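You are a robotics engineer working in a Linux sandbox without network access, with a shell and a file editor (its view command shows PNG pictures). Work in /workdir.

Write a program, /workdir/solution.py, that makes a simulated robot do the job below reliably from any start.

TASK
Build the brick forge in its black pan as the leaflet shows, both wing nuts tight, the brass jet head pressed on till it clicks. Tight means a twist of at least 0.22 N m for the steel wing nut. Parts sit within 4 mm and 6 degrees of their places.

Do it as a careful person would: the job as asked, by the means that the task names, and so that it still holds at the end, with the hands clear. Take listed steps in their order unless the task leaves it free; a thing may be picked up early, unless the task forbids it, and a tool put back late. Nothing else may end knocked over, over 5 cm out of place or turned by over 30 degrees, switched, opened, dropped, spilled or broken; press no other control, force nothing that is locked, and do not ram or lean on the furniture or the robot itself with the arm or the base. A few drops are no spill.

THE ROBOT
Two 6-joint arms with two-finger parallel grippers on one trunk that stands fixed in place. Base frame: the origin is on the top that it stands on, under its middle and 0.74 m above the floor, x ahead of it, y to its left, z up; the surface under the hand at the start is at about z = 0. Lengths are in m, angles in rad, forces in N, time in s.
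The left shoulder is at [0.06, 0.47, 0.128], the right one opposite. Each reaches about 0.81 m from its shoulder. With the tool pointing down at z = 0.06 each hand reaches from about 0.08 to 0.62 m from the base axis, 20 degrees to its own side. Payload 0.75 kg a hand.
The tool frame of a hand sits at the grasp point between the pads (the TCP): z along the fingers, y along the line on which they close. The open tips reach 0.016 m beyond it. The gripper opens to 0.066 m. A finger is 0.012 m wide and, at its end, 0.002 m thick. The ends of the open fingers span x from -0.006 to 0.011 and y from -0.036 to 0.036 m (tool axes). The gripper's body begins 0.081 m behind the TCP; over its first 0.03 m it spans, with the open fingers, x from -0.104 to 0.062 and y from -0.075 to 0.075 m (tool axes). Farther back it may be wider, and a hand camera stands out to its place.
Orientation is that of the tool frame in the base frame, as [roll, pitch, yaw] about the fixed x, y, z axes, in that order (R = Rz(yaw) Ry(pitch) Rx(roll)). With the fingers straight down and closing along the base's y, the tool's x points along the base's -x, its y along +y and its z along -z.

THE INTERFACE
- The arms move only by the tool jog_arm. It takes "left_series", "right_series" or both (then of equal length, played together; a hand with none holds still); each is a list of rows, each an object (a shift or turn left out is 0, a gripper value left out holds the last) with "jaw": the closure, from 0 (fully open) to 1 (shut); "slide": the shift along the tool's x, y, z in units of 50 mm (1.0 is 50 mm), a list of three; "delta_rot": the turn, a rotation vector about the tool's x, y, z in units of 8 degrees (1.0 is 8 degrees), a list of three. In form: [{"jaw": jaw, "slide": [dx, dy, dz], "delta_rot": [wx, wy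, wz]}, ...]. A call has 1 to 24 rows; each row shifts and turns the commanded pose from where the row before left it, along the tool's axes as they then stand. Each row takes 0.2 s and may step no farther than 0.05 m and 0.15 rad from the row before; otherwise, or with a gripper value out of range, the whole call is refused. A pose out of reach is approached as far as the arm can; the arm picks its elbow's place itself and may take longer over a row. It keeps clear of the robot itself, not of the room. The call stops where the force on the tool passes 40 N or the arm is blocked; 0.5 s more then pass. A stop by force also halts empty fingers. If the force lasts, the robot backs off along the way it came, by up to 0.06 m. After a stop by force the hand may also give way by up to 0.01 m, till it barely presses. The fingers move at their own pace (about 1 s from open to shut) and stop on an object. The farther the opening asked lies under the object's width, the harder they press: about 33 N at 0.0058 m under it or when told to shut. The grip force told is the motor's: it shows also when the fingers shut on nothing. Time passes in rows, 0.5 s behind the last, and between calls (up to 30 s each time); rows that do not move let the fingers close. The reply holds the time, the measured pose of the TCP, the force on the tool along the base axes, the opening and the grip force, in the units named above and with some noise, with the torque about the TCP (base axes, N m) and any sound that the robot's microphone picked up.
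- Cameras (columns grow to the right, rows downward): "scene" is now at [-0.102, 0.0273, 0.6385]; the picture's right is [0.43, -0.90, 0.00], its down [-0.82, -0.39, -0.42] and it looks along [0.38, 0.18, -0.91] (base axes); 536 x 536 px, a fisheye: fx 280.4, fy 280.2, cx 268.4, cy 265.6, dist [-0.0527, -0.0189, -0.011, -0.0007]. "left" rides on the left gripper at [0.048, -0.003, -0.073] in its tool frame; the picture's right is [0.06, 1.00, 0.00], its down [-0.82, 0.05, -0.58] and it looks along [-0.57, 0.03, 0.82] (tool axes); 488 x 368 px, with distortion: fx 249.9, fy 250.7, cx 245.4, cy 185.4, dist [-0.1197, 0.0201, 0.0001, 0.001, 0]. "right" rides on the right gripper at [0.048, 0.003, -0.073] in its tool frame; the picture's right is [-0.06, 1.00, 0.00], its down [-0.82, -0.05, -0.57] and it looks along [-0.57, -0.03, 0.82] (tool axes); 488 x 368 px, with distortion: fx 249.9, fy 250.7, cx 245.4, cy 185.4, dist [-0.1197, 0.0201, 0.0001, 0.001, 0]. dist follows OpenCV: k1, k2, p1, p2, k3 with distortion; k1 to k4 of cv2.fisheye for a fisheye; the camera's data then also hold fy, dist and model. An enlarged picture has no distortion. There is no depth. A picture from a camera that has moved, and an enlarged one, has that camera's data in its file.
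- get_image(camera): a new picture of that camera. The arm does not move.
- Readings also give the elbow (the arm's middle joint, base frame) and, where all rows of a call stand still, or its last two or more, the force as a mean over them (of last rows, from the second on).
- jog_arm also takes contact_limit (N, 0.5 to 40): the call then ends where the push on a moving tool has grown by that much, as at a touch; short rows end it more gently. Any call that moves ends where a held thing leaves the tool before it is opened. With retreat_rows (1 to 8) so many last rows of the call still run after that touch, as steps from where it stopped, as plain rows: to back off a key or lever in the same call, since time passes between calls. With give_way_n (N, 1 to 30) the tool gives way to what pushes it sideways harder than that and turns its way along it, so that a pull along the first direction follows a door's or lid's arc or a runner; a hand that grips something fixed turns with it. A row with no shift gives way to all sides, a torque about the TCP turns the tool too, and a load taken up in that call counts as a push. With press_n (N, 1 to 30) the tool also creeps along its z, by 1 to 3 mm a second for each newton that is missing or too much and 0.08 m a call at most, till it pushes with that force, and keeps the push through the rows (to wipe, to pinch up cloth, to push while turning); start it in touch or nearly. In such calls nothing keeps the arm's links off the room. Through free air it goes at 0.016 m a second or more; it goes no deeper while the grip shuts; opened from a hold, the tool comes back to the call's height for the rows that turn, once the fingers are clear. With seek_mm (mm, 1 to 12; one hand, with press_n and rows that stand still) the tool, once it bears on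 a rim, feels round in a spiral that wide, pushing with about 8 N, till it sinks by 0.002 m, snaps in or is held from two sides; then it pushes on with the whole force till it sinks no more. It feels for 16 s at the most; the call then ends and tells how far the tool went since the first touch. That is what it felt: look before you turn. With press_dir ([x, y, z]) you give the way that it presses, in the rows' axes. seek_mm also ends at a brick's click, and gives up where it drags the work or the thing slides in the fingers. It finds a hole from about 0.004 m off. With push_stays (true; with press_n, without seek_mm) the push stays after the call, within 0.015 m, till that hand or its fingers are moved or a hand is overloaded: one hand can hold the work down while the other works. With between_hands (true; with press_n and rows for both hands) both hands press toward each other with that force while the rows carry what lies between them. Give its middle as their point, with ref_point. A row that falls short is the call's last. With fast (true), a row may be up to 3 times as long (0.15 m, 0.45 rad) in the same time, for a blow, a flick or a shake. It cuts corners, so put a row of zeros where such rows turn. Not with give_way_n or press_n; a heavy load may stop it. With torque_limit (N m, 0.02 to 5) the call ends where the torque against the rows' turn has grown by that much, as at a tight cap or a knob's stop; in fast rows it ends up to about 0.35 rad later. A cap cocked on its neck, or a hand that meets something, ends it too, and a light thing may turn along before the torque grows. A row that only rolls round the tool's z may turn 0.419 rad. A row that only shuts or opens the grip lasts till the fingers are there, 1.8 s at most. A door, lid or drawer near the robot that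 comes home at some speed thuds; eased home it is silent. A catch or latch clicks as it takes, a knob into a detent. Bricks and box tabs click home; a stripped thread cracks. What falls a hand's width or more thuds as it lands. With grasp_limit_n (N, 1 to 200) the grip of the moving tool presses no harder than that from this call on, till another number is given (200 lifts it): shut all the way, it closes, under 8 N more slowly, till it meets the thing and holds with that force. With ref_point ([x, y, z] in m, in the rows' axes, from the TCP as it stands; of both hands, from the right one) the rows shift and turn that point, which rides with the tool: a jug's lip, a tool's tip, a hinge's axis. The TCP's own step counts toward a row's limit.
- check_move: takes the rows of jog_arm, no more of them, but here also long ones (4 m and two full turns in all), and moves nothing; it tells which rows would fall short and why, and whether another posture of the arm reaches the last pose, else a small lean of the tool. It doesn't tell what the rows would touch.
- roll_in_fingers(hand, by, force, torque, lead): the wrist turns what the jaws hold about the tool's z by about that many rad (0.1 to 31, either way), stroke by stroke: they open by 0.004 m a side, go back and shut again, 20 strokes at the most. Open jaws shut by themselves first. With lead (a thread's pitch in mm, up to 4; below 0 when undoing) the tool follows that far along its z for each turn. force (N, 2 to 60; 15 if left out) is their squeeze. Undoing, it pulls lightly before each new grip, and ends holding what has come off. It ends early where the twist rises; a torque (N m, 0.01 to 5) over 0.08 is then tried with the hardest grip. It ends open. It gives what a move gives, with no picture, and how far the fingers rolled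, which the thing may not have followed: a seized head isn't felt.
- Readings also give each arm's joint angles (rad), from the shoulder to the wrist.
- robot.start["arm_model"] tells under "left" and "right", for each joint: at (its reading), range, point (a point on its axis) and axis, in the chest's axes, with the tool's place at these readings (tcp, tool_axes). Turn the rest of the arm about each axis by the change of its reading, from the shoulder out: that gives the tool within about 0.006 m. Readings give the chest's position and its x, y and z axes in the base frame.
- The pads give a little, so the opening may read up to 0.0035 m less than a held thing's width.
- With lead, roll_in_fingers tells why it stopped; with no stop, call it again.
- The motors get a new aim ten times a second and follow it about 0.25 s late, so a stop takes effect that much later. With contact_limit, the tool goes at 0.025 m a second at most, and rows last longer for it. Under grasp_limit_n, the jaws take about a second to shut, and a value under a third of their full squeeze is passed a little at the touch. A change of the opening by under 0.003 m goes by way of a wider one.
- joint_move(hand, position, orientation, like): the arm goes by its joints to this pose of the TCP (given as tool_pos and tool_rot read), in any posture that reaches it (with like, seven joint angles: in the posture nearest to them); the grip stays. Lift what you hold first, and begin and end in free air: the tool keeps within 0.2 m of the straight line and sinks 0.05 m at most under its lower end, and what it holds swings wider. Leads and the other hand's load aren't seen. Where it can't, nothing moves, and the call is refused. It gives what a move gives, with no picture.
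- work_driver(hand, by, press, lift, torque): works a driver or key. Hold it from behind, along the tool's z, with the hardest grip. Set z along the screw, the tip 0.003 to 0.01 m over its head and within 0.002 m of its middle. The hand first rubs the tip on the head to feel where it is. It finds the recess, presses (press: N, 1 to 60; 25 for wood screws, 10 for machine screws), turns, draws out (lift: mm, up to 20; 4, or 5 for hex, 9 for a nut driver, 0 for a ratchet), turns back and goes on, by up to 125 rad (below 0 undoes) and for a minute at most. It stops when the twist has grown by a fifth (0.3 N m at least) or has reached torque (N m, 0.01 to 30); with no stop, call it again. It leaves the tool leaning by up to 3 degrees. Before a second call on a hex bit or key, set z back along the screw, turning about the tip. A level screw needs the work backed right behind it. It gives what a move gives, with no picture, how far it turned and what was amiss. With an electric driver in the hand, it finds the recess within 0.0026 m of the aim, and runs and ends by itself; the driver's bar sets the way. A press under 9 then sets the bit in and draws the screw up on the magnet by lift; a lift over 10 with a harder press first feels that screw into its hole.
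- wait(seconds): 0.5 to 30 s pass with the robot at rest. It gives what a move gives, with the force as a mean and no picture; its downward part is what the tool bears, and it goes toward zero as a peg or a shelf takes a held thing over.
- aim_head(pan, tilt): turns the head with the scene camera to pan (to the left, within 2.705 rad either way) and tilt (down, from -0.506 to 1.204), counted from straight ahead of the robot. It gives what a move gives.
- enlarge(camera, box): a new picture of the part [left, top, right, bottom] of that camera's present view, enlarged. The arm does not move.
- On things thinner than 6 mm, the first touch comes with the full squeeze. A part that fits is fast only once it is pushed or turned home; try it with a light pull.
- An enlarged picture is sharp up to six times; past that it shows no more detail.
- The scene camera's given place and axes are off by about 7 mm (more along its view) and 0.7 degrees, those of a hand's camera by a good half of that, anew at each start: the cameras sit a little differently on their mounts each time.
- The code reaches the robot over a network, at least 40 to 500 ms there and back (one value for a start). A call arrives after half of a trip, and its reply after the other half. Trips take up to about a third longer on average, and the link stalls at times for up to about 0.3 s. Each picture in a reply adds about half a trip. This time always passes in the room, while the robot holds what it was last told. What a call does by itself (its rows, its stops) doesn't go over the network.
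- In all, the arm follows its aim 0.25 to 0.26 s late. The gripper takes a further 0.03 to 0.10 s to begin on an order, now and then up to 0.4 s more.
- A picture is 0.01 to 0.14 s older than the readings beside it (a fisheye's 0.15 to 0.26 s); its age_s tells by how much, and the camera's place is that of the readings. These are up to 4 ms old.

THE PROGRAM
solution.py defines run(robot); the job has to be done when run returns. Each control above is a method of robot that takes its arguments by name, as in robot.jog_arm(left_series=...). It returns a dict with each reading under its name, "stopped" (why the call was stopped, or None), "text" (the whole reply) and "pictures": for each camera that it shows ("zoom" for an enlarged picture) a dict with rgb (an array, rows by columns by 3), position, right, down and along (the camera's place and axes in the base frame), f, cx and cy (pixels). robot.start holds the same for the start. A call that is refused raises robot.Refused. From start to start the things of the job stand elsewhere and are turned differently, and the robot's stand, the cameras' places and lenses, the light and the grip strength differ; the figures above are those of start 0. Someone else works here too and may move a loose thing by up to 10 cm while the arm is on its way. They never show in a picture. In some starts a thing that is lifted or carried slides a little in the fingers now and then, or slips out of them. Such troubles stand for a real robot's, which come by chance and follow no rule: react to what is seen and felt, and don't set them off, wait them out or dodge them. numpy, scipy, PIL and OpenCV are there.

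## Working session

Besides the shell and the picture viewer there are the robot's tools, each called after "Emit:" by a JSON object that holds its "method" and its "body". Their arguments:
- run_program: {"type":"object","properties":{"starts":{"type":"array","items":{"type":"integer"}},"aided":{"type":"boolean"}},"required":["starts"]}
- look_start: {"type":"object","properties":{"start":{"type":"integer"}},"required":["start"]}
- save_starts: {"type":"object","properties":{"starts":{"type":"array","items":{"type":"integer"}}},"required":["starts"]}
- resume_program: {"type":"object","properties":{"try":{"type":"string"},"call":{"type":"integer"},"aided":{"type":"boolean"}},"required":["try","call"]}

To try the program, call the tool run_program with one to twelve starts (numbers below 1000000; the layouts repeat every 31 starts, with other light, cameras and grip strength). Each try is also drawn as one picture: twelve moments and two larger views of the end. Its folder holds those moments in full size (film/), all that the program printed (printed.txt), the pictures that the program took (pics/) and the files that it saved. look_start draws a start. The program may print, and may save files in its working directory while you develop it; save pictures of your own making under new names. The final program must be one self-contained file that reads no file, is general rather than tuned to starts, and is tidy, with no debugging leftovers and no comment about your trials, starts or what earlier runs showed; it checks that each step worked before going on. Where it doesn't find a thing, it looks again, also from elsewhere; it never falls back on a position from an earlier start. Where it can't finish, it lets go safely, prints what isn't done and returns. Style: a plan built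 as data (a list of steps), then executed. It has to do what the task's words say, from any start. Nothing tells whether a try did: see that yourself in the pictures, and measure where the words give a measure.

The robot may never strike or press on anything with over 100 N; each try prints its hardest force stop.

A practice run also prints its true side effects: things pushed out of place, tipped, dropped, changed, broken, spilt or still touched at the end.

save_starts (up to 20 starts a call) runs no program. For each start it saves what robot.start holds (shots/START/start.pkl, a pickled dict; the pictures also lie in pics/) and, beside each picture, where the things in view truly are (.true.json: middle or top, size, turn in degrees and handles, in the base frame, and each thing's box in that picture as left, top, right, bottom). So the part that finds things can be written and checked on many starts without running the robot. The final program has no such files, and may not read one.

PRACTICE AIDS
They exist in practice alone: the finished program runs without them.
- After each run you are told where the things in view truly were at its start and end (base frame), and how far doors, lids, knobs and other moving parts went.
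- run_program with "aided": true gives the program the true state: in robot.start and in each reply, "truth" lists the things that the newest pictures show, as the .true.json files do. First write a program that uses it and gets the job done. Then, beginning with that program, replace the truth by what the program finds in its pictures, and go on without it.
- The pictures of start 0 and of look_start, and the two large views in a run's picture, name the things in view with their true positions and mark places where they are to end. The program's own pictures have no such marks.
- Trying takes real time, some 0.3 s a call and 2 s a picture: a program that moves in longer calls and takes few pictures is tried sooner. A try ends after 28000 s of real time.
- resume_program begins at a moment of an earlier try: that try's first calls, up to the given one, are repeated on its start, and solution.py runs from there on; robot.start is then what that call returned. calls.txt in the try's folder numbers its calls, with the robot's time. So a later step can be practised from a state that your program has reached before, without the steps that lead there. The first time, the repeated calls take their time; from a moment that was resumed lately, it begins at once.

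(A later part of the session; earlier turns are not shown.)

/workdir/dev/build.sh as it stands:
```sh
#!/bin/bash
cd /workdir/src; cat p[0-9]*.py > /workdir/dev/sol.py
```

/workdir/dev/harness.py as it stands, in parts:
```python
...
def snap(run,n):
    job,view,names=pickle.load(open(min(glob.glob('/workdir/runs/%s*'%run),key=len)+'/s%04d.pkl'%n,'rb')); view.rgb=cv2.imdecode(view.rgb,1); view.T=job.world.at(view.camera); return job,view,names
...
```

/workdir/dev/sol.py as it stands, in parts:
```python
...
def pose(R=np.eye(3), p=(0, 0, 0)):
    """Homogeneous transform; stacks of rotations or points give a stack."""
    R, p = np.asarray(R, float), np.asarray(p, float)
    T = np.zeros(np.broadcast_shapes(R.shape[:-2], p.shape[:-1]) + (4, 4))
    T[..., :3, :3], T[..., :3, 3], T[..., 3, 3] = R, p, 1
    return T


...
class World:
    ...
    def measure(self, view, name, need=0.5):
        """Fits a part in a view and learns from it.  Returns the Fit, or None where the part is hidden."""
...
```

```bash
cd /workdir; sed -n 1,330p src/p7*.py
```

```text
# ---------------------------------------------------------------- looking

HOVER = 0.06
PARKED = {side: tool_pose(p + (0.22, 0.04 * np.sign(p[1]), 0.19), np.sign(p[1]) * 0.18) for side, p in SHOULDERS.items()}
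# Where a hand searches from: its distance from the shoulder, and its bearing, yaw and lean toward the middle (degrees).
LOOKOUTS = [[(0.52, 28, 85, 20)], [(0.25, 0, 0, 0), (0.44, 10, 70, 0), (0.44, 40, 20, 0), (0.3, 70, 100, 0)]]
SIGHTED = spread(np.array([5, 5, 0.2]), np.array([0.1, 0.1, 6]))
NUDGED = spread(np.array([3, 3, 0.2]), np.array([0.1, 0.1, 3]))
PROPPED = spread(3, 7)
SLIDE = spread(np.array([4, 0.2, 4]), np.array([0.7, 5, 1.0]))
YAWS = {kind: np.arange(*degrees) * DEG for kind, degrees in dict(
    brick=(0, 180, 7.5), tube=(0, 1), jet=(0, 1), pan=(-30, 31, 5), leaflet=(-30, 31, 3)).items()}


class Eyes:
    """Keeps the belief about the world up to date."""

    def __init__(self, robot):
        self.robot, self.world = robot, World(robot)
        self.arms, self.lens = self.world.arms, robot.start['pictures']['scene']
        self.frames = {side: (0, 0, *np.shape(robot.start['pictures'][side]['rgb'])[1::-1]) for side in self.arms}
        self.placed = []

    def loose(self):
        return [name for name in self.world.poses if name not in self.placed and name not in self.world.holder]

    def missing(self):
        return [name for name in PARTS if name not in self.world.poses]

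    def scene_view(self, points, least=90):
        """An enlarged picture of the scene camera that holds these points."""
        lens, Q = self.lens, apply(inv(self.world.at('scene')), points)
        angle = np.arctan2(np.hypot(Q[:, 0], Q[:, 1]), Q[:, 2])
        radius = lens['f'] * angle * np.polyval(np.r_[lens['dist'][::-1], 1], angle ** 2)
        pixels = unit(Q[:, :2]) * radius[:, None] + (lens['cx'], lens['cy'])
        middle, half = (pixels.max(0) + pixels.min(0)) / 2, max(np.ptp(pixels, axis=0).max() + 12, least) / 2
        return self.world.picture('scene', np.r_[middle - half, middle + half])

    def table_views(self):
        return [self.scene_view(np.array(list(itertools.product(xs, ys, (0, 0.09)))))
                for xs in ((0.27, 0.68), (-0.04, 0.3)) for ys in ((0.14, 0.59), (-0.25, 0.25), (-0.59, -0.14))]

    def hand_view(self, side):
        return self.world.picture(side, self.frames[side])

    def outline(self, names):
        return np.vstack([apply(self.world.at(name), solid.edges[0]) for name in names for solid in SHAPES[PARTS[name]]])

    def study(self, view, names):
        """Measures the named parts in a view; returns the fits of those that show."""
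        fits = {name: self.world.measure(view, name) for name in names}
        return {name: fit for name, fit in fits.items() if fit}

    def weigh(self, name, views):
        """Measures a part in the views, in the order that suits them all best.  Above zero: it is there."""
        before, results = self.world.belief(), []
        for order in itertools.permutations(views):
            self.world.believe(before)
            fits = [fit for view in order for fit in self.study(view, [name]).values()]
            results.append((sum(fit.count * (fit.share - 0.5) for fit in fits), self.world.belief()))
            if all(fit.share > 0.7 for fit in fits):
                break
        score, belief = max(results, key=lambda row: row[0])
        self.world.believe(belief)
        return score

    def look(self, side, name, also=()):
        """Looks at a part with this hand's camera and the scene camera.  Tells whether it is where expected."""
        views = [self.hand_view(side), self.scene_view(self.outline([name, *also]))]
        for view in views:
            self.study(view, [other for other in self.placed if other != name])
        return self.weigh(name, views) > 0

    def expect(self, side, name):
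        """Looks at a loose part, and forgets its place if it is not there."""
        if not self.look(side, name):
            self.world.forget(name)
            raise Trouble(f'the {name} is not where it should be')

    def vacated(self, names):
        """Those of the named things in whose place the scene camera sees the bare table."""
        if not names:
            return []
        clues = Clues(self.scene_view(self.outline(names)), self.world.scene('scene', names))
        gone = [name for name in names if clues.vacant(self.world.at(name), PARTS[name])]
        return gone if len(names) == 1 else [name for name in gone if self.vacated([name])]

    def spots(self):
        """Points of the table, or of the holder's plate, where a thing may stand."""
        grid = np.mgrid[-0.09:0.74:0.004, -0.64:0.64:0.004].reshape(2, -1).T
        terrain = Terrain([(self.world.at('pan'), HOLDER[:1])] if 'pan' in self.world.poses else [], 0)
        return np.c_[grid, terrain.heights[tuple(terrain.cells(grid).T)]]

    def find(self, names, views):
        """Searches the views for things whose place is not known, wherever they may stand."""
        world, spots = self.world, self.spots()
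        for view in views:
            view.T = world.at(view.camera)
        sources = [Clues(view, world.scene(view.camera)) for view in views] if names else []
        for name in names:
            kind, best = PARTS[name], (1.0 if name == 'leaflet' else 1.28, None, None)
            found = [(*sighting, clues) for clues in sources
                     for sighting in clues.sightings(kind, spots, YAWS.get(kind, YAWS['brick']))]
            for _, T, clues in sorted(found, key=lambda row: -row[0])[:8]:
                world.put(name, T, SIGHTED)
                fit = world.measure(clues.view, name, need=np.inf)
                if fit and fit.share > 0.5:
                    T = T @ twist(fit.motion)
                    best = max(best, (fit.share + clues.support(T, kind), T, clues.view), key=lambda row: row[0])
                world.forget(name)
            _, T, view = best
            if view:
                height = spots[np.linalg.norm(spots[:, :2] - T[:2, 3], axis=1).argmin(), 2]
                world.put(name, planar(*T[:2, 3], heading(T), height), SIGHTED)
                world.measure(view, name)
                for clues in sources:
                    clues.view.T = world.at(clues.view.camera)
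                    clues.add(world.at(name), SHAPES[kind])


# ---------------------------------------------------------------- moving

MARGINS = 0.032, 0.022, 0.015, 0.01     # a route keeps the widest of these that the arm's reach allows


class Mover(Eyes):
    """Moves the hands, with what they hold, by the belief about the world."""

    def obstacles(self, but=()):
        return self.world.part_solids(but) + ([(self.world.at('pan'), SHED)] if 'pan' in self.world.poses else [])

    def held(self, side):
        return [name for name, holder in self.world.holder.items() if holder == side]

    def carried_points(self, side):
        return np.vstack([finger_points(self.arms[side].opening), PALM_SKIN]
                         + [apply(self.world.poses[name], SKINS[PARTS[name]]) for name in self.held(side)])

    def follow(self, side, Ts, **options):
        stopped = self.arms[side].follow(self.world.joints(side, Ts), **options)
        if stopped:
            raise Trouble(f'the {side} arm was {stopped}')

    def move(self, side, goal, step, **options):
        self.follow(side, line(self.world.tool(side), eased(side, goal), step), **options)

    def travel(self, side, goal):
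        """Takes the hand, and what it holds, over and around everything to the tool pose goal."""
        arm = self.arms[side]
        arm.sync()
        if not within_reach(side, self.world.tool(side)):
            arm.follow([arm.q.clip(LIMITS[0] + 0.08, LIMITS[1] - 0.08)])
        held, start = self.held(side), self.world.tool(side)
        obstacles = self.obstacles(held) + self.world.hand_solids(OTHER[side])
        for room in MARGINS:
            found = list(routes(side, start, eased(side, goal), self.carried_points(side), Terrain(obstacles, 0.8 * room), room,
                                cruise=0.15 if room > 0.02 and not held else 0))
            if found:
                break
        else:
            raise Trouble(f'no way for the {side} hand')
        up, across, down = found[-1]
        stride = 1 if held else int(room / 0.01)
        for leg in (up, across[::-stride][::-1], down):
            if np.abs(leg[-1] - self.world.tool(side)).max() > 0.004 or len(leg) > 2:
                self.follow(side, leg)

    def park(self, side):
        if np.linalg.norm(self.world.tool(side)[:3, 3] - PARKED[side][:3, 3]) > 0.06:
            self.travel(side, PARKED[side])

    def foot(self, side):
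        """Points in the tool's frame that matter most when the hand goes down: the held part's foot, or the fingertips."""
        for name in self.held(side):
            x, y, _ = SHAPES[PARTS[name]][0].half
            return apply(self.world.poses[name], [(a * x, b * y, 0) for a in (-0.8, 0.8) for b in (-0.8, 0.8)])
        return np.array([(x, y, 0.01) for x in (-0.02, 0.02) for y in (-0.02, 0.02)])

    def miss(self, side, goal):
        """How far the foot is from its place at the tool pose goal; height counts less."""
        foot = self.foot(side)
        return np.linalg.norm((apply(goal, foot) - apply(self.world.tool(side), foot)) * (1, 1, 0.3), axis=1).max()

    def nudge(self, side, goal, free=True):
        """A short move of the foot toward goal with the least travel of the joints, sparing the sticky shoulder."""
        arm, T, frames = self.arms[side], self.world.tool(side), self.world.links(side)[0]
        here, there = apply(T, self.foot(side)), apply(goal, self.foot(side))
        weights = np.r_[np.tile((0.5, 0.5, 0.3), 4), np.full(3, 0.06)]
        A = weights[:, None] * np.vstack([screws(frames, p)[:3] for p in here] + [screws(frames, 0 * Z)[3:]])
        b = weights * np.r_[(there - here).ravel(), rotvec(goal[:3, :3] @ T[:3, :3].T)]
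        damping = np.full(6, 0.02 ** 2)
        change = np.linalg.solve(A.T @ A + np.diag(damping), A.T @ b)
        if -0.3 * DEG < change[1] * arm.way[1] < 0 or change[1] < 0 and arm.overloaded():
            damping[1] = 1e3
            change = np.linalg.solve(A.T @ A + np.diag(damping), A.T @ b)
        rows = int(np.abs(there - here).max() / 0.003) + 1
        stopped = arm.follow(np.linspace(arm.q, arm.q + change, rows + 1)[1:], free)
        if stopped:
            raise Trouble(f'the {side} arm was {stopped}')

    def bring(self, side, goal, tolerance, tries=8):
        """Moves the tool straight to goal and corrects it until the foot is there."""
        goal = eased(side, goal)
        if np.abs(goal - self.world.tool(side)).max() > 0.012:
            self.move(side, goal, 0.01)
        for _ in range(tries):
            if self.miss(side, goal) < tolerance:
                return
            self.nudge(side, goal)

    def look_from(self, side, p, yaw, lean=0.0):
        """A picture of the hand's camera from high over the table, or None where the hand cannot get there."""
        self.park(OTHER[side])
        goal = tool_pose(p, yaw, lean)
        if not within_reach(side, goal) or clearance(goal[None], self.carried_points(side), self.obstacles())[0] < 0.025:
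            return None
        self.travel(side, goal)
        return self.hand_view(side)

    def calibrate(self, side):
        """Learns the errors of an arm and its camera from looks at the pan."""
        centre = self.world.at('pan')[:3, 3]
        bearing = np.arctan2(*(centre - SHOULDERS[side])[1::-1])
        for swing, lean in ((-70, 0), (0, 15), (70, 0)):
            yaw = bearing + swing * DEG
            view = self.look_from(side, centre - rot(bearing * Z) @ X * 0.09 - rot(yaw * Z) @ X * 0.07 + 0.2 * Z, yaw, lean * DEG)
            if view:
                self.study(view, self.placed)

    def survey(self):
        """Looks over the whole table, with the hands out of the way, for whatever is missing or has moved."""
        for side in self.arms:
            self.park(side)
        for name in self.vacated(self.loose()):
            self.world.forget(name)
        if self.missing():
            views = self.table_views()
            self.find([name for name in self.missing() if name == 'pan'], views)
            self.find(self.missing(), views)

    def search(self):
        """Looks for what is still missing with the hands' cameras."""
        for lookouts in LOOKOUTS:
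            for side, shoulder in SHOULDERS.items():
                for distance, bearing, yaw, lean in lookouts:
                    inward = -np.sign(shoulder[1]) * DEG
                    p = shoulder * (1, 1, 0) + rot(inward * bearing * Z) @ X * distance + 0.21 * Z
                    view = self.look_from(side, p, inward * yaw, lean * DEG) if self.missing() else None
                    if view:
                        self.study(view, self.placed)
                        self.find(self.missing(), [view])


# ---------------------------------------------------------------- picking and setting down

# Width between the pads, height of the TCP over the part's foot, shifts along the part, mass,
# whether the pads meet something round, and the number of turns that leave the part the same.
Kind = namedtuple('Kind', 'width grip_z shifts mass round symmetry')
KINDS = dict(tile=Kind(0.052, 0.026, (0,), 0.39, False, 2), back=Kind(0.032, 0.075, (0,), 0.3, False, 2),
             wall=Kind(0.032, 0.075, (0, -0.008, -0.016), 0.35, False, 2), door=Kind(0.032, 0.060, (0,), 0.25, False, 2),
             roof=Kind(0.0284, 0.049, (0,), 0.6, True, 2), nut=Kind(2 * HUB_R, 0.0195, (0,), 0.03, False, 2),
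             tube=Kind(0.021, 0.097, (0,), 0.1, True, 12), jet=Kind(0.03, 0.024, (0,), 0.1, True, 12))
LEANS = np.array([0, 10, 20, 27, 34, 41, 48, -15, -27, -34]) * DEG

# A part of this kind goes to the pose place in the frame of the part base.  It comes by way of lead @ place,
# and would first meet a rim at the height touch over its place.  The hand may lean by the angles leans.
Step = namedtuple('Step', 'title action kind base place lead touch leans', defaults=(None,) * 5 + (LEANS,))
# One way to do a step: the part, the hand, its opening and its pose in the part's frame, and the place with the part's turn.
Task = namedtuple('Task', 'cost name side opening tool base place lead touch')


def cheapest(tasks):
    return min(filter(None, tasks), key=lambda task: task.cost, default=None)


class Job(Mover):
    """Picks parts up and sets them down."""

    def __init__(self, robot):
        super().__init__(robot)
        self.done, self.tried = [], []      # the tasks of the steps done, and those begun for the present one
        self.turned = {}                    # how far each nut has been turned on its rod

    def grasps(self, step):
        """Tool poses in the part's frame, and their costs."""
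        spec = KINDS[step.kind]
        yaws = np.arange(0, 360, 30 if spec.round else 180) * DEG
        options = list(itertools.product(yaws, step.leans, spec.shifts))
        return (np.array([turn(Z, yaw) @ tool_pose((dx * np.sign(lean), 0, spec.grip_z), 0, lean) for yaw, lean, dx in options]),
                np.array([abs(lean) + (lean < 0) * 0.5 + (lean > 0.8) * 0.2 - 15 * dx for _, lean, dx in options]))

    def rate(self, side, Ts, opening, obstacles):
        """Cost of standing at each tool pose: it grows near obstacles and limits, and is infinite at them."""
        q, cost = backward(side, Ts), np.full(len(Ts), np.inf)
        k = np.flatnonzero(within_reach(side, Ts))
        if len(k):
            gap = np.minimum(clearance(Ts[k], finger_points(opening), obstacles, 0.01),
                             clearance(Ts[k], PALM_SKIN, obstacles, 0.016) - 0.006)
            cost[k] = (np.where(gap < 0.001, np.inf, np.maximum(0.01 - gap, 0) * 150)
                       + np.maximum(0.75 - q[k, 2], 0) * 3 + np.maximum(np.abs(q[k, 5]) - 2.5, 0))
        return cost

    def drawn_out(self, name, source):
        """Where a part at source has to be slid to before it can be lifted: out from under the pan's plate."""
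        plate, points = (self.world.at('pan'), SHAPES['pan'][:1]), SKINS[PARTS[name]]
        low = points[apply(source, points)[:, 2] < FLOOR_Z - 0.001]
        over = Terrain([plate], 0.006)
        if not len(low) or Terrain([plate], 0.003).headroom(source, low) > -0.003:
            return source
        others = [(T, [solid for solid in solids if solid is not plate[1][0]]) for T, solids in self.obstacles([name])]
        best = np.inf, source
        for angle in np.arange(0, 360, 15) * DEG:
            Ts = pose(p=np.outer(np.arange(1, 26) * 0.004, rot(angle * Z) @ X)) @ source
            clear = np.flatnonzero(over.headroom(Ts, low) > -0.003)
            if len(clear):
                gap = clearance(Ts[:clear[0] + 1], points, others, 0.01)
                best = min(best, (0.004 * clear[0] - 4 * gap.min() - 4 * gap[-1], Ts[clear[0]]), key=lambda row: row[0])
        return best[1]

    def taking(self, step, name, source, obstacles):
        """For each hand, the cost of each grasp of the part at the pose source, and the opening to come with."""
        (tools, costs), width, free, found = self.grasps(step), KINDS[step.kind].width, self.drawn_out(name, source), {}
        openings = np.minimum(width + np.array([0.02, 0.008]), OPEN)
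        for side in self.arms:
            stops = [source @ tools, eased(side, source @ tools @ shift(z=-HOVER))] + [free @ tools] * (free is not source)
            rates = np.max([[self.rate(side, Ts, opening, obstacles) for opening in openings] for Ts in stops], 0) + [[0], [0.5]]
            rates += strain(side, backward(side, free @ tools), KINDS[step.kind].mass)
            again = sum(np.abs(tools - old.tool).max((1, 2)) < 0.2 for old in self.tried if (old.name, old.side) == (name, side))
            found[side] = costs + rates.min(0) + 0.25 * again, openings[rates.argmin(0)]
        return found
```

```bash
cd /workdir; sed -n 331,610p src/p7*.py
```

```text
    def access(self, name, source, obstacles):
        """Cost of the easiest grasp of the part at the pose source."""
        return min(costs.min() for costs, _ in self.taking(Step('', None, PARTS[name]), name, source, obstacles).values())

    def choose(self, step, name, source):
        """The best Task that takes the part from the pose source to the step's place, or None."""
        spec, base, tools, tasks = KINDS[step.kind], self.world.at(step.base), self.grasps(step)[0], []
        obstacles, free = self.obstacles([name]), self.drawn_out(name, source)
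        for side, (costs, openings) in self.taking(step, name, source, obstacles).items():
            k = np.flatnonzero(np.isfinite(costs))
            for i in range(spec.symmetry if len(k) else 0):
                place = step.place @ turn(Z, 2 * np.pi * i / spec.symmetry)
                there, before = base @ place @ tools[k], eased(side, base @ step.lead @ place @ tools[k])
                total = costs[k] + strain(side, backward(side, there), spec.mass) + np.max(
                    [self.rate(side, Ts, spec.width + 0.008, obstacles) for Ts in (there, before, eased(side, there @ shift(z=-0.04)))], 0)
                tasks += [Task(cost, name, side, openings[j], tools[j], step.base, place, step.lead, step.touch)
                          for cost, j in zip(total, k) if np.isfinite(cost)]
        terrain = Terrain(obstacles, 0.8 * MARGINS[-1]) if tasks else None
        for task in sorted(tasks, key=lambda task: task.cost)[:12]:
            hand = np.vstack([finger_points(task.opening), PALM_SKIN])
            trips = ((free @ task.tool, eased(task.side, base @ task.lead @ task.place @ task.tool),
                      np.vstack([finger_points(spec.width), PALM_SKIN, apply(inv(task.tool), SKINS[step.kind])])),
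                     (PARKED[task.side], eased(task.side, source @ task.tool @ shift(z=-HOVER)), hand))
            if all(any(routes(task.side, *trip, terrain, MARGINS[-1])) for trip in trips):
                return task
        return None

    def table_steps(self, name, near, count):
        """Steps that set a part down on roomy spots of the table, those near the given point first."""
        kind, pan = PARTS[name], self.world.at('pan')
        grid = np.mgrid[0.11:0.56:0.03, -0.36:0.37:0.03, 0:np.pi:np.pi / 4].reshape(3, -1).T
        Ts = np.array([planar(*row) for row in grid])
        room = clearance(Ts, SKINS[kind][::3], self.obstacles([name]) + [(pan @ shift(z=-0.02), SHAPES['pan'][:1])], 0.05)
        cost, steps = np.where(room > 0.015, np.linalg.norm(grid[:, :2] - near[:2], axis=1) - 4 * room, np.inf), []
        while len(steps) < count and np.isfinite(cost.min()):
            k = cost.argmin()
            steps.append(Step('', None, kind, 'pan', inv(pan) @ Ts[k], shift(z=0.02), 0.0))
            cost += np.where(np.arange(len(grid)) == k, np.inf, 0.05 * (np.abs(grid - grid[k]).max(1) < 0.07))
        return steps

    def detour(self, name, onward):
        """The best Task that sets the part down elsewhere on the table; its cost includes onward(its new pose)."""
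        tasks, source = [], self.world.at(name)
        middles = [self.table_steps(name, np.array([0.2, 0.2 * shoulder[1]]), 14) for shoulder in SHOULDERS.values()]
        for stop in itertools.chain(*zip(*middles)) if np.isfinite(self.access(name, source, self.obstacles([name]))) else ():
            cost = onward(self.world.at('pan') @ stop.place)
            task = self.choose(stop, name, source) if np.isfinite(cost) else None
            tasks += [task._replace(cost=task.cost + cost)] if task else []
            if len(tasks) == 6:
                break
        return cheapest(tasks)

    def aside(self, name, ghosts=()):
        """The Task that takes a part to where it is easy to pick up again and leaves the ghosts room, or None."""
        obstacles = self.obstacles([name]) + list(ghosts)
        return self.detour(name, lambda T: self.access(name, T, obstacles))

    def preliminary(self, step, name):
        """The Task that has to come first where the step cannot be done, or not well, with the part as it lies."""
        source = self.world.at(name)
        if np.isfinite(self.access(name, source, self.obstacles([name]))):
            return self.detour(name, lambda T: getattr(self.choose(step, name, T), 'cost', np.inf) + 0.3)
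        return cheapest(self.aside(other) for other in self.loose() if other != name and PARTS[other] in KINDS
                        and np.isfinite(self.access(name, source, self.obstacles([name, other]))))

    def fetch(self, step):
        """Picks up a part for the step.  First it may be set down elsewhere, or a neighbour be moved out of the way."""
        for rounds in range(4):
            names = [name for name in self.loose() if PARTS[name] == step.kind]
            direct = cheapest(self.choose(step, name, self.world.at(name)) for name in names)
            if direct and (rounds or direct.cost < 1.6):
                return self.pick(direct)
            task = cheapest([direct] + [self.preliminary(step, name) for name in names])
            if not task:
                break
            if task is direct:
                return self.pick(direct)
            self.set_down(self.pick(task))
        raise Trouble(f'no {step.kind} can be reached' if names else f'no {step.kind} is in sight')

    def pick(self, task):
        world, name, side = self.world, task.name, task.side
        arm, spec = self.arms[side], KINDS[PARTS[name]]
        self.tried.append(task)
        self.park(OTHER[side])
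        arm.grip(task.opening)
        self.travel(side, world.at(name) @ task.tool @ shift(z=-HOVER))
        propped = clearance(world.at(name)[None], SKINS[PARTS[name]], [(world.at('pan'), HOLDER)])[0] < 0.005
        world.loosen(name, PROPPED if propped else NUDGED)
        self.expect(side, name)
        for other in self.vacated([other for other in self.loose() if other != name]):
            raise Trouble(f'the {other} has been moved')
        for back, tolerance in ((0.035, 0.0015), (0, 0.001)):
            self.bring(side, world.at(name) @ task.tool @ shift(z=-back), tolerance)
            fit = self.study(self.hand_view(side), [name]).get(name)
            if not fit or fit.share < 0.55:
                self.expect(side, name)
        self.close_on(name, side)
        self.slide_out(task)
        arm.load = spec.mass
        self.move(side, shift(z=0.015) @ world.tool(side), 0.005)
        self.check_hold(task)
        return task

    def slide_out(self, task):
        """Draws a gripped part along the table until nothing is over it."""
        for beyond in (0.004, 0.01, 0.016, 0.022):
            source = self.world.at(task.name)
            way = (self.drawn_out(task.name, source) - source)[:3, 3]
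            if not way.any():
                return
            self.move(task.side, pose(p=way + beyond * unit(way)) @ self.world.tool(task.side), 0.003, free=False)
            self.check_hold(task)
        raise Trouble(f'the {task.name} is stuck under the pan')

    def close_on(self, name, side):
        arm = self.arms[side]
        arm.grip(0)
        arm.rest()
        if not self.grips(name, side):
            self.world.forget(name)
            raise Trouble(f'the fingers did not close on the {name}')
        self.world.hand_over(name, side)
        self.world.loosen(name, spread(1.2, 1.0))

    def grips(self, name, side):
        return -0.005 < self.arms[side].opening - KINDS[PARTS[name]].width < 0.003

    def check_hold(self, task, also=()):
        """Measures anew how the part sits between the pads."""
        name, A = task.name, adjoint(inv(self.world.poses[task.name]))
        self.world.loosen(name, A @ SLIDE @ A.T + spread(0, 3 * Z) * KINDS[PARTS[name]].round)
        if not self.grips(name, task.side) or not self.look(task.side, name, also):
            raise Trouble(f'the {name} does not sit in the hand as it did')

    def see_in_hand(self, name, side):
        """Finds out how a part sits between the pads after it has slid or swung far."""
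        world, held, found = self.world, self.world.poses[name], []
        views = [self.hand_view(side), self.scene_view(apply(world.tool(side), 0.1 * np.vstack([np.eye(3), -np.eye(3)])))]
        A = adjoint(inv(held))
        world.loosen(name, A @ SLIDE @ A.T)
        for angle, slid in itertools.product(np.arange(-72, 73, 12) * DEG, (0, 0.01)):
            world.poses[name] = turn(Y, angle) @ pose(p=-slid * held[:3, 2]) @ held
            fits = [world.measure(view, name, need=np.inf) for view in views]
            found.append((sum(fit.count * (fit.share - 0.5) for fit in fits if fit), world.poses[name]))
        score, best = max(found, key=lambda row: row[0])
        world.poses[name] = best if score > 0 else held
        for view in views if score > 0 else ():
            self.study(view, [name])

    def tool_for(self, task, by=np.eye(4)):
        """The tool pose that has the held part at its place, moved by a motion in the frame of its base."""
        return self.world.at(task.base) @ by @ task.place @ inv(self.world.poses[task.name])

    def offset(self, task):
        """The shift of the part's middle from its place, and the turn, in the axes of the place."""
        middle = shift(*SHAPES[PARTS[task.name]][0].middle)
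        error = untwist(inv(self.world.at(task.base) @ task.place @ middle) @ self.world.at(task.name) @ middle)
        return error[:3], error[3:] * (1, 1, KINDS[PARTS[task.name]].symmetry == 2)

    def lower(self, task, press=0.002):
        """Carries the held part over its place, lines it up and lets it down until it bears."""
        side = task.side
        self.travel(side, self.tool_for(task, task.lead))
        self.check_hold(task, ['pan'])
        self.bring(side, self.tool_for(task, task.lead), 0.002)
        for _ in range(3):
            self.bring(side, self.tool_for(task, shift(z=task.touch + 0.01)), 0.001)
            if not self.look(side, task.name, ['pan']):
                self.check_hold(task, ['pan'])
            self.bring(side, self.tool_for(task, shift(z=task.touch + 0.004)), 0.0006)
            self.move(side, self.tool_for(task, shift(z=-press)), 0.003, free=False)
            if self.offset(task)[0][2] > 0.0015:
                self.move(side, self.tool_for(task, shift(z=-press - 0.003)), 0.003, free=False)
                self.check_hold(task, ['pan'])
            if self.offset(task)[0][2] < 0.0025:
                return
        raise Trouble(f'the {task.name} does not go down into its place')

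    def let_go(self, name, side, opening):
        self.world.hand_over(name, None)
        self.arms[side].unload()
        self.arms[side].grip(opening)

    def release(self, name, side):
        self.let_go(name, side, KINDS[PARTS[name]].width + 0.008)
        self.arms[side].rest()
        self.world.loosen(name, spread(2, 2))
        self.move(side, self.world.tool(side) @ shift(z=-0.05), 0.008)

    def set_down(self, task):
        """Puts a held part on a spot of the table."""
        self.travel(task.side, self.tool_for(task, task.lead))
        self.check_hold(task)
        self.bring(task.side, self.tool_for(task, shift(z=0.005)), 0.002)
        self.move(task.side, self.tool_for(task, shift(z=-0.003)), 0.002, free=False)
        self.release(task.name, task.side)
        self.world.seat(task.name, task.base, task.place, NUDGED)
        self.expect(task.side, task.name)

    def sits(self, task):
        shifted, turned = map(np.linalg.norm, self.offset(task))
        return shifted < 0.0037 and turned < 5 * DEG

    def confirm(self, task):
        """Looks whether the part that was let go sits in its place."""
        if not self.look(task.side, task.name, ['pan']) or not self.sits(task):
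            raise Trouble(f'the {task.name} is not seen in its place')

    def arrived(self, step):
        """The Task of a part that has come to sit in the step's place although the attempt broke off, or None."""
        world, task = self.world, self.tried[-1]
        goal = world.at(step.base) @ step.place
        if PARTS[task.name] != step.kind or task.name in world.poses and np.linalg.norm((world.at(task.name) - goal)[:3, 3]) > 0.04:
            return None
        view = self.scene_view(np.vstack([self.outline(['pan']), apply(goal, SKINS[step.kind])]))
        self.study(view, self.placed)
        before, found = world.belief(), []
        for yaw in np.arange(0, 180, 20) * DEG if step.kind == 'nut' else (0, np.pi):
            world.believe(before)
            world.seat(task.name, step.base, step.place @ turn(Z, yaw), PROPPED)
            fit = world.measure(view, task.name)
            found.append((fit.share if fit else 0, world.belief()))
        share, belief = max(found, key=lambda row: row[0])
        world.believe(belief if share > 0.65 else before)
        if share > 0.65:
            yaw = heading(inv(goal) @ world.at(task.name))
            task = task._replace(base=step.base, place=step.place @ turn(Z, yaw if step.kind == 'nut' else yaw - wrap(yaw, np.pi)))
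            return task if self.sits(task) else None
        return None

    def recover(self):
        """After a trouble: frees the hands safely and looks again."""
        for side, arm in self.arms.items():
            arm.rest()
            for name in self.held(side):
                if name in self.placed:
                    self.let_go(name, side, OPEN)
                elif self.grips(name, side):
                    self.put_away(name, side)
                else:
                    self.world.forget(name)
                    arm.load = 0
            if np.linalg.norm(self.world.tool(side)[:3, 3] - PARKED[side][:3, 3]) > 0.06:
                arm.grip(min(arm.opening + 0.008, OPEN))
                back = eased(side, self.world.tool(side) @ shift(z=-0.04))
                if within_reach(side, back):
                    self.move(side, back, 0.008)
        self.survey()

    def put_away(self, name, side):
        """Sets a held part down: straight down if it is just over the table, else on the nearest spot that suits the hand."""
        self.see_in_hand(name, side)
        tool, points = inv(self.world.poses[name]), SKINS[PARTS[name]]
        now, width = self.world.at(name), KINDS[PARTS[name]].width
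        height = apply(now, points)[:, 2].min()
        goal = shift(z=-height) @ now @ tool
        if height > 0.02:
            lean, stops = rotvec(rot(-heading(now) * Z) @ now[:3, :3]), self.table_steps(name, now[:3, 3], 80)
            for share, stop, yaw in itertools.product((0, 0.5, 1), stops, (0, np.pi)):
                R = rot(yaw * Z) @ rot(share * lean)
                goal = self.world.at('pan') @ stop.place @ pose(R, -(points @ R[2]).min() * Z) @ tool
                if self.rate(side, np.array([goal, stop.lead @ goal]), width + 0.02, self.obstacles([name])).max() < 0.5:
                    break
            else:
                raise Trouble(f'no room for the {name}')
            self.travel(side, stop.lead @ goal)
            self.bring(side, shift(z=0.005) @ goal, 0.002)
        self.move(side, shift(z=-0.003) @ goal, 0.002, free=False)
        self.release(name, side)
        self.world.forget(name)
```

```bash
cd /workdir; cat src/p8*.py
```

```text
# ---------------------------------------------------------------- the steps

NUT_START_Z, NUT_SEAT_Z = ROD_Z - 0.0045, ROOF_Z + STRAP_Z
RUN_DOWN = 33.5     # turn from the start of the thread that leaves a nut just over the strap
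STROKE_END = 2.6    # of the last joint, either way
CAUGHT = 6.5        # N of pull that a nut withstands only on its thread
TIGHT = 0.6         # N m as read; this includes the joint's own friction
DOOR_Z = 0.055


def make_room(job, step):
    """Moves away the parts that the growing forge would wall in."""
    bare = job.obstacles([name for name in job.loose() if PARTS[name] in KINDS])
    ghosts, frames = [], dict(pan=job.world.at('pan'))
    for later in (later for later in PLAN if later.lead is not None):
        for name in (name for name in job.loose() if PARTS[name] == later.kind):
            now, then = (job.access(name, job.world.at(name), obstacles) for obstacles in (bare, bare + ghosts))
            task = job.aside(name, ghosts) if then > max(now + 0.5, 1.6) else None
            if task:
                job.set_down(job.pick(task))
        frames[later.kind] = frames[later.base] @ later.place
        ghosts.append((frames[later.kind], SHAPES[later.kind]))


def set_in(job, step):
    """Lets a part down into its place."""
    task = job.fetch(step)
    job.lower(task)
    job.release(task.name, task.side)
    job.confirm(task)
    return task


def start_nut(job, step):
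    """Sets a nut on its rod and gives it its first turn; a light pull tells that the thread has caught."""
    task = job.fetch(step)
    side, arm = task.side, job.arms[task.side]
    task = task._replace(place=task.place @ turn(Z, job.world.joints(side, job.tool_for(task))[5] + STROKE_END))
    job.travel(side, job.tool_for(task, task.lead))
    for press in (0.003, 0.005, 0.007):
        job.bring(side, job.tool_for(task, shift(z=task.touch + 0.01)), 0.001)
        job.check_hold(task, ['pan'])
        job.bring(side, job.tool_for(task, shift(z=task.touch + 0.003)), 0.0006)
        job.move(side, job.tool_for(task, shift(z=-press)), 0.002, free=False)
        if arm.roll(2 * STROKE_END, 0.23):
            raise Trouble(f'the {task.name} does not turn')
        before = job.world.tool(side)
        for lift in (0.003, 0.005, 0.007):
            job.move(side, shift(z=lift) @ before, 0.002, free=False)
            if arm.force[2] < -CAUGHT:
                job.let_go(task.name, side, OPEN)
                return task
        job.move(side, shift(z=0.015) @ before, 0.003)
        arm.roll(-2 * STROKE_END)
    raise Trouble(f'the thread of the {task.name} does not catch')


def nut_task(job, step):
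    """The task by which a nut came onto the step's rod."""
    return next(task for task in job.done if task and np.allclose(task.place[:2, 3], step.place[:2, 3]))


def turn_nut(job, task, angle, doubt=3):
    """Notes that a nut has been screwed down by this angle, give or take doubt (degrees)."""
    yaw = heading(inv(job.world.at('pan')) @ job.world.at(task.name)) - angle
    job.turned[task.name] = job.turned.get(task.name, 2 * STROKE_END) + angle
    height = max(NUT_START_Z - PITCH * job.turned[task.name] / (2 * np.pi), NUT_SEAT_Z)
    job.world.seat(task.name, 'pan', planar(*task.place[:2, 3], yaw, height), spread(np.array([0.4, 0.4, 1]), np.array([1, 1, doubt])))


def see_wings(job, task):
    """Looks how far a nut has truly followed the fingers."""
    view, found = job.hand_view(task.side), []
    job.world.loosen('roof', spread(0.5, 0.4))
    job.study(view, ['pan', 'roof'])
    for ahead in np.arange(-90, 90, 22.5) * DEG:
        turn_nut(job, task, ahead, 8)
        fit = job.world.measure(view, task.name, need=np.inf)
        found += [(fit.share, ahead - fit.motion[5])] if fit else []
        turn_nut(job, task, -ahead)
    share, ahead = max(found, default=(0, 0))
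    if share < 0.6:
        raise Trouble(f'the {task.name} is not seen on its rod')
    turn_nut(job, task, ahead)
    job.study(view, [task.name])


def regrip_nut(job, task):
    """Brings the open hand to a nut on its rod, turned well back, and shuts it on the hub."""
    world, side, arm = job.world, task.side, job.arms[task.side]

    def grasp():
        goals = world.at(task.name) @ turn(Z, np.array([0, np.pi])) @ tool_pose(KINDS['nut'].grip_z * Z)
        return goals[np.argmin(np.abs(world.joints(side, goals)[:, 5] + 1.3))]

    turn_nut(job, task, 0)
    if np.linalg.norm((world.tool(side) - grasp())[:3, 3]) > 0.01:
        job.park(OTHER[side])
        arm.grip(OPEN)
        job.travel(side, grasp() @ shift(z=-0.035))
        see_wings(job, task)
        job.bring(side, world.tool(side) @ shift(*(inv(world.tool(side)) @ grasp())[:3, 3]), 0.003)
    if arm.roll(world.joints(side, grasp())[5] - arm.q[5]):
        raise Trouble('the open hand met something')
    job.bring(side, grasp(), 0.001, 4)
    arm.grip(0)
    if not job.grips(task.name, side):
        raise Trouble(f'the fingers did not close on the hub of the {task.name}')


def screw(job, task, enough):
    """Screws a nut down by half turns, until it has made enough turns or is tight.  Tells whether it is tight."""
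    arm = job.arms[task.side]
    for stroke in range(20):
        regrip_nut(job, task)
        start, far = arm.q[5], job.turned[task.name] + np.pi < RUN_DOWN + 1
        end = min(start + np.pi, 2.9)
        met = arm.roll(end - start, 0.27 if far else 0.14, torque_limit=0.2 if far else 0.12)
        for _ in range(60 if met else 0):
            if abs(arm.torque[2]) > TIGHT or arm.q[5] > end - 0.02:
                break
            arm.roll(0.1 if abs(arm.torque[2]) < 0.35 else 0.035, 0.04)
        tight, slipped = abs(arm.torque[2]) > TIGHT, not job.grips(task.name, task.side)
        turn_nut(job, task, arm.q[5] - start)
        if met:
            arm.roll(-0.15)
        arm.grip(OPEN)
        if met or slipped or stroke % 4 == 0:
            see_wings(job, task)
        if tight or job.turned[task.name] > enough:
            return tight
    raise Trouble(f'the {task.name} does not get tight')


def run_down(job, step):
    """Runs a nut down to just over the strap.  Tightened alone, it would lever the roof up."""
    task = nut_task(job, step)
    if screw(job, task, RUN_DOWN - np.pi / 2):
        raise Trouble(f'the {task.name} binds above the strap')
    return task


def tighten(job, step):
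    """Screws a nut down until it withstands the twist TIGHT, and looks whether it bears on the strap."""
    task = nut_task(job, step)._replace(place=step.place)
    screw(job, task, np.inf)
    job.move(task.side, shift(z=0.035) @ job.world.tool(task.side), 0.01)
    job.world.loosen(task.name, spread(np.array([0, 0, 3]), 0))
    if job.look(task.side, task.name, ['pan']) and job.offset(task)[0][2] > 0.0037:
        raise Trouble(f'the {task.name} binds above the strap')
    return task


def press_on(job, step):
    """Sets the jet head on the tube and presses until it clicks."""
    task = job.fetch(step)
    side, arm = task.side, job.arms[task.side]
    arm.clicked = False
    job.lower(task)
    seat = job.tool_for(task)
    for depth in np.arange(0.006, 0.04, 0.003):
        if arm.clicked or arm.force[2] > 32:
            break
        job.follow(side, (shift(z=-depth) @ seat)[None], free=False)
    arm.unload()
    if not arm.clicked:
        raise Trouble('the jet head did not click')
    job.release(task.name, task.side)
    return task


def lean_in(job, step):
    """Stands the door in its slot against the outer rim, leaning away from the roof so that the fingers have room."""
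    task = job.fetch(step._replace(place=DOOR_LEANING))
    job.lower(task)
    job.move(task.side, job.tool_for(task, shift(-0.006, 0, -0.001)), 0.002, free=False)
    job.release(task.name, task.side)
    job.world.loosen(task.name, spread(2, 6))
    if not job.look(task.side, task.name, ['pan']):
        raise Trouble('the door is not seen in its slot')


def stand_door(job, step):
    """Leans the door into its slot and pushes its top toward the walls with the shut fingers."""
    world = job.world
    if 'door' not in world.poses or np.linalg.norm((inv(world.at('pan')) @ world.at('door') - step.place)[:3, 3]) > 0.006 \
            or tilt(world.at('door')) > 14 * DEG:
        lean_in(job, step)
    leaning = job.tried[-1]
    task, side = leaning._replace(place=planar(*step.place[:2, 3], heading(leaning.place), FLOOR_Z)), leaning.side
    R = (world.at('pan') @ leaning.place @ leaning.tool)[:3, :3]

    def tips(p):
        return pose(R, p) @ shift(-0.003, 0, -0.016)

    top = apply(world.at('door'), DOOR_Z * Z)
    job.arms[side].grip(0)
    if np.linalg.norm(world.tool(side)[:3, 3] - top) > 0.1:
        job.travel(side, tips(top) @ shift(z=-0.04))
        job.look(side, 'door', ['pan'])
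    job.bring(side, tips(top + 0.006 * Z), 0.001)
    job.move(side, tips(top - 0.003 * Z), 0.003, free=False)
    job.move(side, tips(apply(world.at('pan') @ task.place, (DOOR_Z - 0.008) * Z)), 0.002, free=False)
    job.move(side, world.tool(side) @ shift(z=-0.05), 0.008)
    job.arms[side].grip(OPEN)
    world.loosen('door', spread(2, np.array([10, 1, 2])))
    job.look(side, 'door', ['pan'])
    job.park(side)
    job.confirm(task)
    return task


DOOR_LEAN = 17 * DEG
DOOR_LEANING = shift(-0.129 + 0.01 * np.tan(DOOR_LEAN), 0, FLOOR_Z) @ turn(Y, -DOOR_LEAN) @ planar(0.016, 0, np.pi / 2)
UPRIGHT = np.zeros(1)

PLAN = [
    Step('make room around the pan', make_room),
    Step('lay the hearth tile', set_in, 'tile', 'pan', planar(-0.0165, 0, 0, FLOOR_Z), shift(z=0.028), 0.008),
    Step('stand the back wall', set_in, 'back', 'pan', planar(0.0755, 0, np.pi / 2, FLOOR_Z), shift(z=0.04), 0.016),
    Step('stand the right wall', set_in, 'wall', 'pan', shift(-0.0165, -0.0475, FLOOR_Z), shift(-0.012, 0, 0.04), 0.016),
    Step('stand the left wall', set_in, 'wall', 'pan', shift(-0.0165, 0.0475, FLOOR_Z), shift(-0.012, 0, 0.04), 0.016),
    Step('lay the roof on', set_in, 'roof', 'pan', shift(z=ROOF_Z), shift(z=0.035), 0.016),
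    Step('start the left wing nut', start_nut, 'nut', 'pan', shift(0, ROD_Y, NUT_START_Z), shift(z=0.02), 0.0045, UPRIGHT),
    Step('run the left wing nut down', run_down, 'nut', 'pan', shift(0, ROD_Y, NUT_SEAT_Z)),
    Step('start the right wing nut', start_nut, 'nut', 'pan', shift(0, -ROD_Y, NUT_START_Z), shift(z=0.02), 0.0045, UPRIGHT),
    Step('run the right wing nut down', run_down, 'nut', 'pan', shift(0, -ROD_Y, NUT_SEAT_Z)),
    Step('tighten the right wing nut', tighten, 'nut', 'pan', shift(0, -ROD_Y, NUT_SEAT_Z)),
    Step('tighten the left wing nut', tighten, 'nut', 'pan', shift(0, ROD_Y, NUT_SEAT_Z)),
    Step('tighten the right wing nut again', tighten, 'nut', 'pan', shift(0, -ROD_Y, NUT_SEAT_Z)),
    Step('put the burner tube in', set_in, 'tube', 'roof', shift(z=COLLAR_Z - FLANGE_Z), shift(z=0.07), 0.052),
    Step('press the jet head on', press_on, 'jet', 'tube', shift(z=TUBE_Z - 0.015), shift(z=0.04), 0.015),
    Step('stand the door in its slot', stand_door, 'door', 'pan', planar(-0.1125, 0, np.pi / 2, FLOOR_Z), shift(-0.008, 0, 0.03), 0.01),
]
ATTEMPTS = 6


def prepare(job):
    """Finds everything and learns the errors of both arms."""
    job.robot.aim_head(pan=0, tilt=1.1)
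    job.world.head = view_pose(job.robot.get_image(camera='scene')['pictures']['scene'])
    job.survey()
    if 'pan' in job.missing():
        job.search()
    if 'pan' in job.missing():
        raise Trouble('the pan is not in sight')
    job.placed.append('pan')
    for side in ('right', 'left'):
        job.calibrate(side)
    job.search()


def carry_out(job, step):
    """Does one step, with fresh looks and other grasps after a trouble."""
    job.tried = []
    for attempt in range(ATTEMPTS):
        try:
            if attempt:
                job.recover()
            task = job.arrived(step) if job.tried else None
            if not task:
                if step.lead is not None and not any(PARTS[name] == step.kind for name in job.loose()):
                    job.survey()
                    job.search()
                task = step.action(job, step)
        except (Trouble, job.robot.Refused) as trouble:
            print(f'{step.title}: {trouble}')
        else:
            job.done.append(task)
            job.placed += [task.name] if task and task.name not in job.placed else []
            return
    raise Trouble(f'could not {step.title}')


def run(robot):
    job = Job(robot)
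    try:
        prepare(job)
        for step in PLAN:
            carry_out(job, step)
        for side in job.arms:
            job.park(side)
        print('The forge is built.')
    except (Trouble, robot.Refused) as trouble:
        print(f'Stopped: {trouble}.  Not done:', ', '.join(step.title for step in PLAN[len(job.done):]))
        try:
            job.recover()
        except (Trouble, robot.Refused) as trouble:
            print(f'The hands are not clear: {trouble}')
```

```bash
cd /workdir; export OMP_NUM_THREADS=1 OPENBLAS_NUM_THREADS=1; bash dev/build.sh; cd dev; python -c "import sol; print(len(sol.PLAN))"; python -m pyflakes sol.py 2>&1 | head; cat re1.py; cat t14.py; (time python t14.py 1 3) 2>&1 | tail -50
```

```text
16
python3.13: No module named pyflakes
"""re-run saved looks with the present code: python3 re1.py RUN n n n"""
from harness import *
ims=[];ts=[]
for n in map(int,sys.argv[2:]):
    job,view,names=snap(sys.argv[1],n); w=job.world
    fits=job.study(view,names); print(n,view.camera,*['| %s %.2f/%d %s'%(k,f.share,f.count,(f.motion*MM).round(1).tolist()) for k,f in fits.items()])
    view.T=w.at(view.camera); ims.append(overlay(w,view,names,hands=False)); ts.append(str(n))
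cols=min(len(ims),2 if len(ims)<=4 else 3 if len(ims)<=9 else 4)
sheet(ims,cols,'/tmp/a.png',min(1,1700/cols/1072),ts)
from dv import *
import sys
G=pickle.load(open('/workdir/dev/survey_truth.pkl','rb'))
def mk(l):
    job=Job(Replay(pickle.load(open('/workdir/shots/%d/start.pkl'%l,'rb')))); w=job.world
    for n,T in G[l]['poses'].items(): w.put({'jet':'jet head'}.get(n,n),T,NUDGED)
    if 'leaflet' not in w.poses: w.put('leaflet',planar(.62,-.35,0),NUDGED)
    job.placed=['pan']; return job
def dry(job):
    w=job.world; out=[]
    def desc(t):
        gs=[gravity(t.side,backward(t.side,T@t.tool),KINDS[PARTS[t.name]].mass)[1] for T in (job.drawn_out(t.name,w.at(t.name)),w.at(t.base)@t.place)]
        return '%s%.0f(%.1f%s%s)'%(t.side[0].upper(),-np.arcsin(t.tool[2,0])/DEG,t.cost,'n' if t.opening<KINDS[PARTS[t.name]].width+.009 else '',' g%.1f/%.1f'%tuple(gs) if max(gs)>10.3 else '')
    def pick(t):
        d=job.drawn_out(t.name,w.at(t.name))[:2,3]-w.at(t.name)[:2,3]
        out.append(desc(t)+(' out%s'%(d*1e3).round() if d.any() else '')); return t
    def set_down(t):
        out.append('[%s]>%s>'%(t.name,(w.at(t.base)@t.place)[:2,3])); w.put(t.name,w.at(t.base)@t.place,NUDGED)
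    job.pick=pick; job.set_down=set_down
    make_room(job,None)
    for step in PLAN:
        if step.lead is None: continue
        out.append(' | '+step.kind+' ')
        try: n=job.fetch(step).name
        except Trouble: out.append('NONE'); n=[n for n in job.loose() if PARTS[n]==step.kind][0]
        w.put(n,w.at(step.base)@step.place,NUDGED); job.placed.append(n)
    return ''.join(out)
if __name__=='__main__':
  for l in map(int,sys.argv[1:]):
    t0=time.time(); s=dry(mk(l)); print(l,'%.0fs'%(time.time()-t0),s,flush=True)
1 33s  | tile R27(1.6 g10.5/9.1) | back L0(0.6)[back wall]>[0.17 0.12]>R20(0.3) | wall L0(0.9)[first wall]>[0.2  0.09]>R20(0.6) | wall L20(0.6) | roof R20(0.3) | nut L0(0.8) | nut R0(0.6n) | tube R20(0.3) | jet R20(0.5) | door NONE
3 13s  | tile L0(1.0) out[0. 8.] | back L10(0.2) | wall L20(0.6) | wall L20(0.6) | roof R41(0.9 g9.2/10.4) out[ -7. -27.] | nut L0(0.1) | nut R0(1.3) | tube R34(0.6) | jet R34(0.8) | door NONE

real	0m47.145s
user	0m46.521s
sys	0m0.596s
```

View /workdir/start0/pics/000_scene.png

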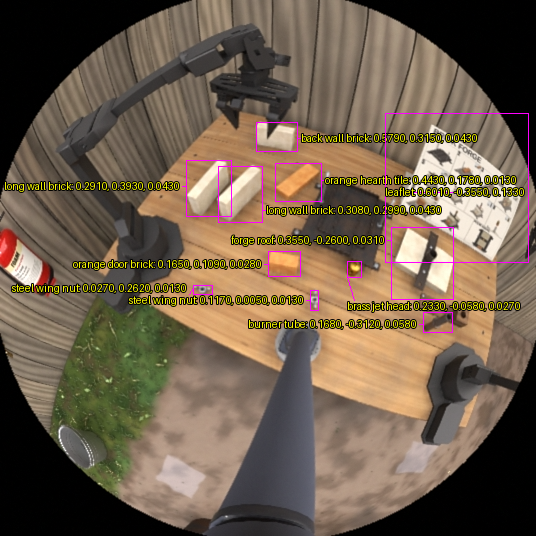

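```bash
cd /workdir/dev; export OMP_NUM_THREADS=1 OPENBLAS_NUM_THREADS=1; sed -i "s/try: n=job.fetch(step).name/try: n=job.fetch(step._replace(place=DOOR_LEANING) if step.kind=='door' else step).name/" t14.py; (python t14.py 3 &  python re1.py 026_start9 132 133; wait) 2>&1 | tail; cat > t24.py <<'E'
from harness import *
job,view,names=snap('026_start9',132); w=job.world
# a part far outside of the view, and behind the camera
for p in ((0.1,-0.5,0),(2,2,2),(-1,0,3)):
    w.put('door',pose(p=p),NUDGED); print(w.measure(view,'door'))
E
python t24.py
```

```text
132 left | pan 0.74/96 [-0.3, 1.0, -0.5, -0.0, 0.0, 0.0] | back wall 0.77/18 [0.9, 1.2, -0.2, 0.4, -0.1, 0.2] | first wall 0.68/92 [0.2, 0.1, 0.3, 0.1, -0.5, -0.2]
133 scene | pan 0.71/160 [-0.1, -0.1, 0.0, -0.0, -0.1, 0.0] | tile 0.76/58 [-0.3, 0.1, -0.2, 0.0, -0.1, -0.0] | first wall 0.28/33 [-0.0, 0.5, -0.1, 0.3, -0.0, -0.1]
3 9s  | tile L0(1.0) out[0. 8.] | back L10(0.2) | wall L20(0.6) | wall L20(0.6) | roof R41(0.9 g9.2/10.4) out[ -7. -27.] | nut L0(0.1) | nut R0(1.3) | tube R34(0.6) | jet R34(0.8) | door R0(1.0)
None
None
None
```

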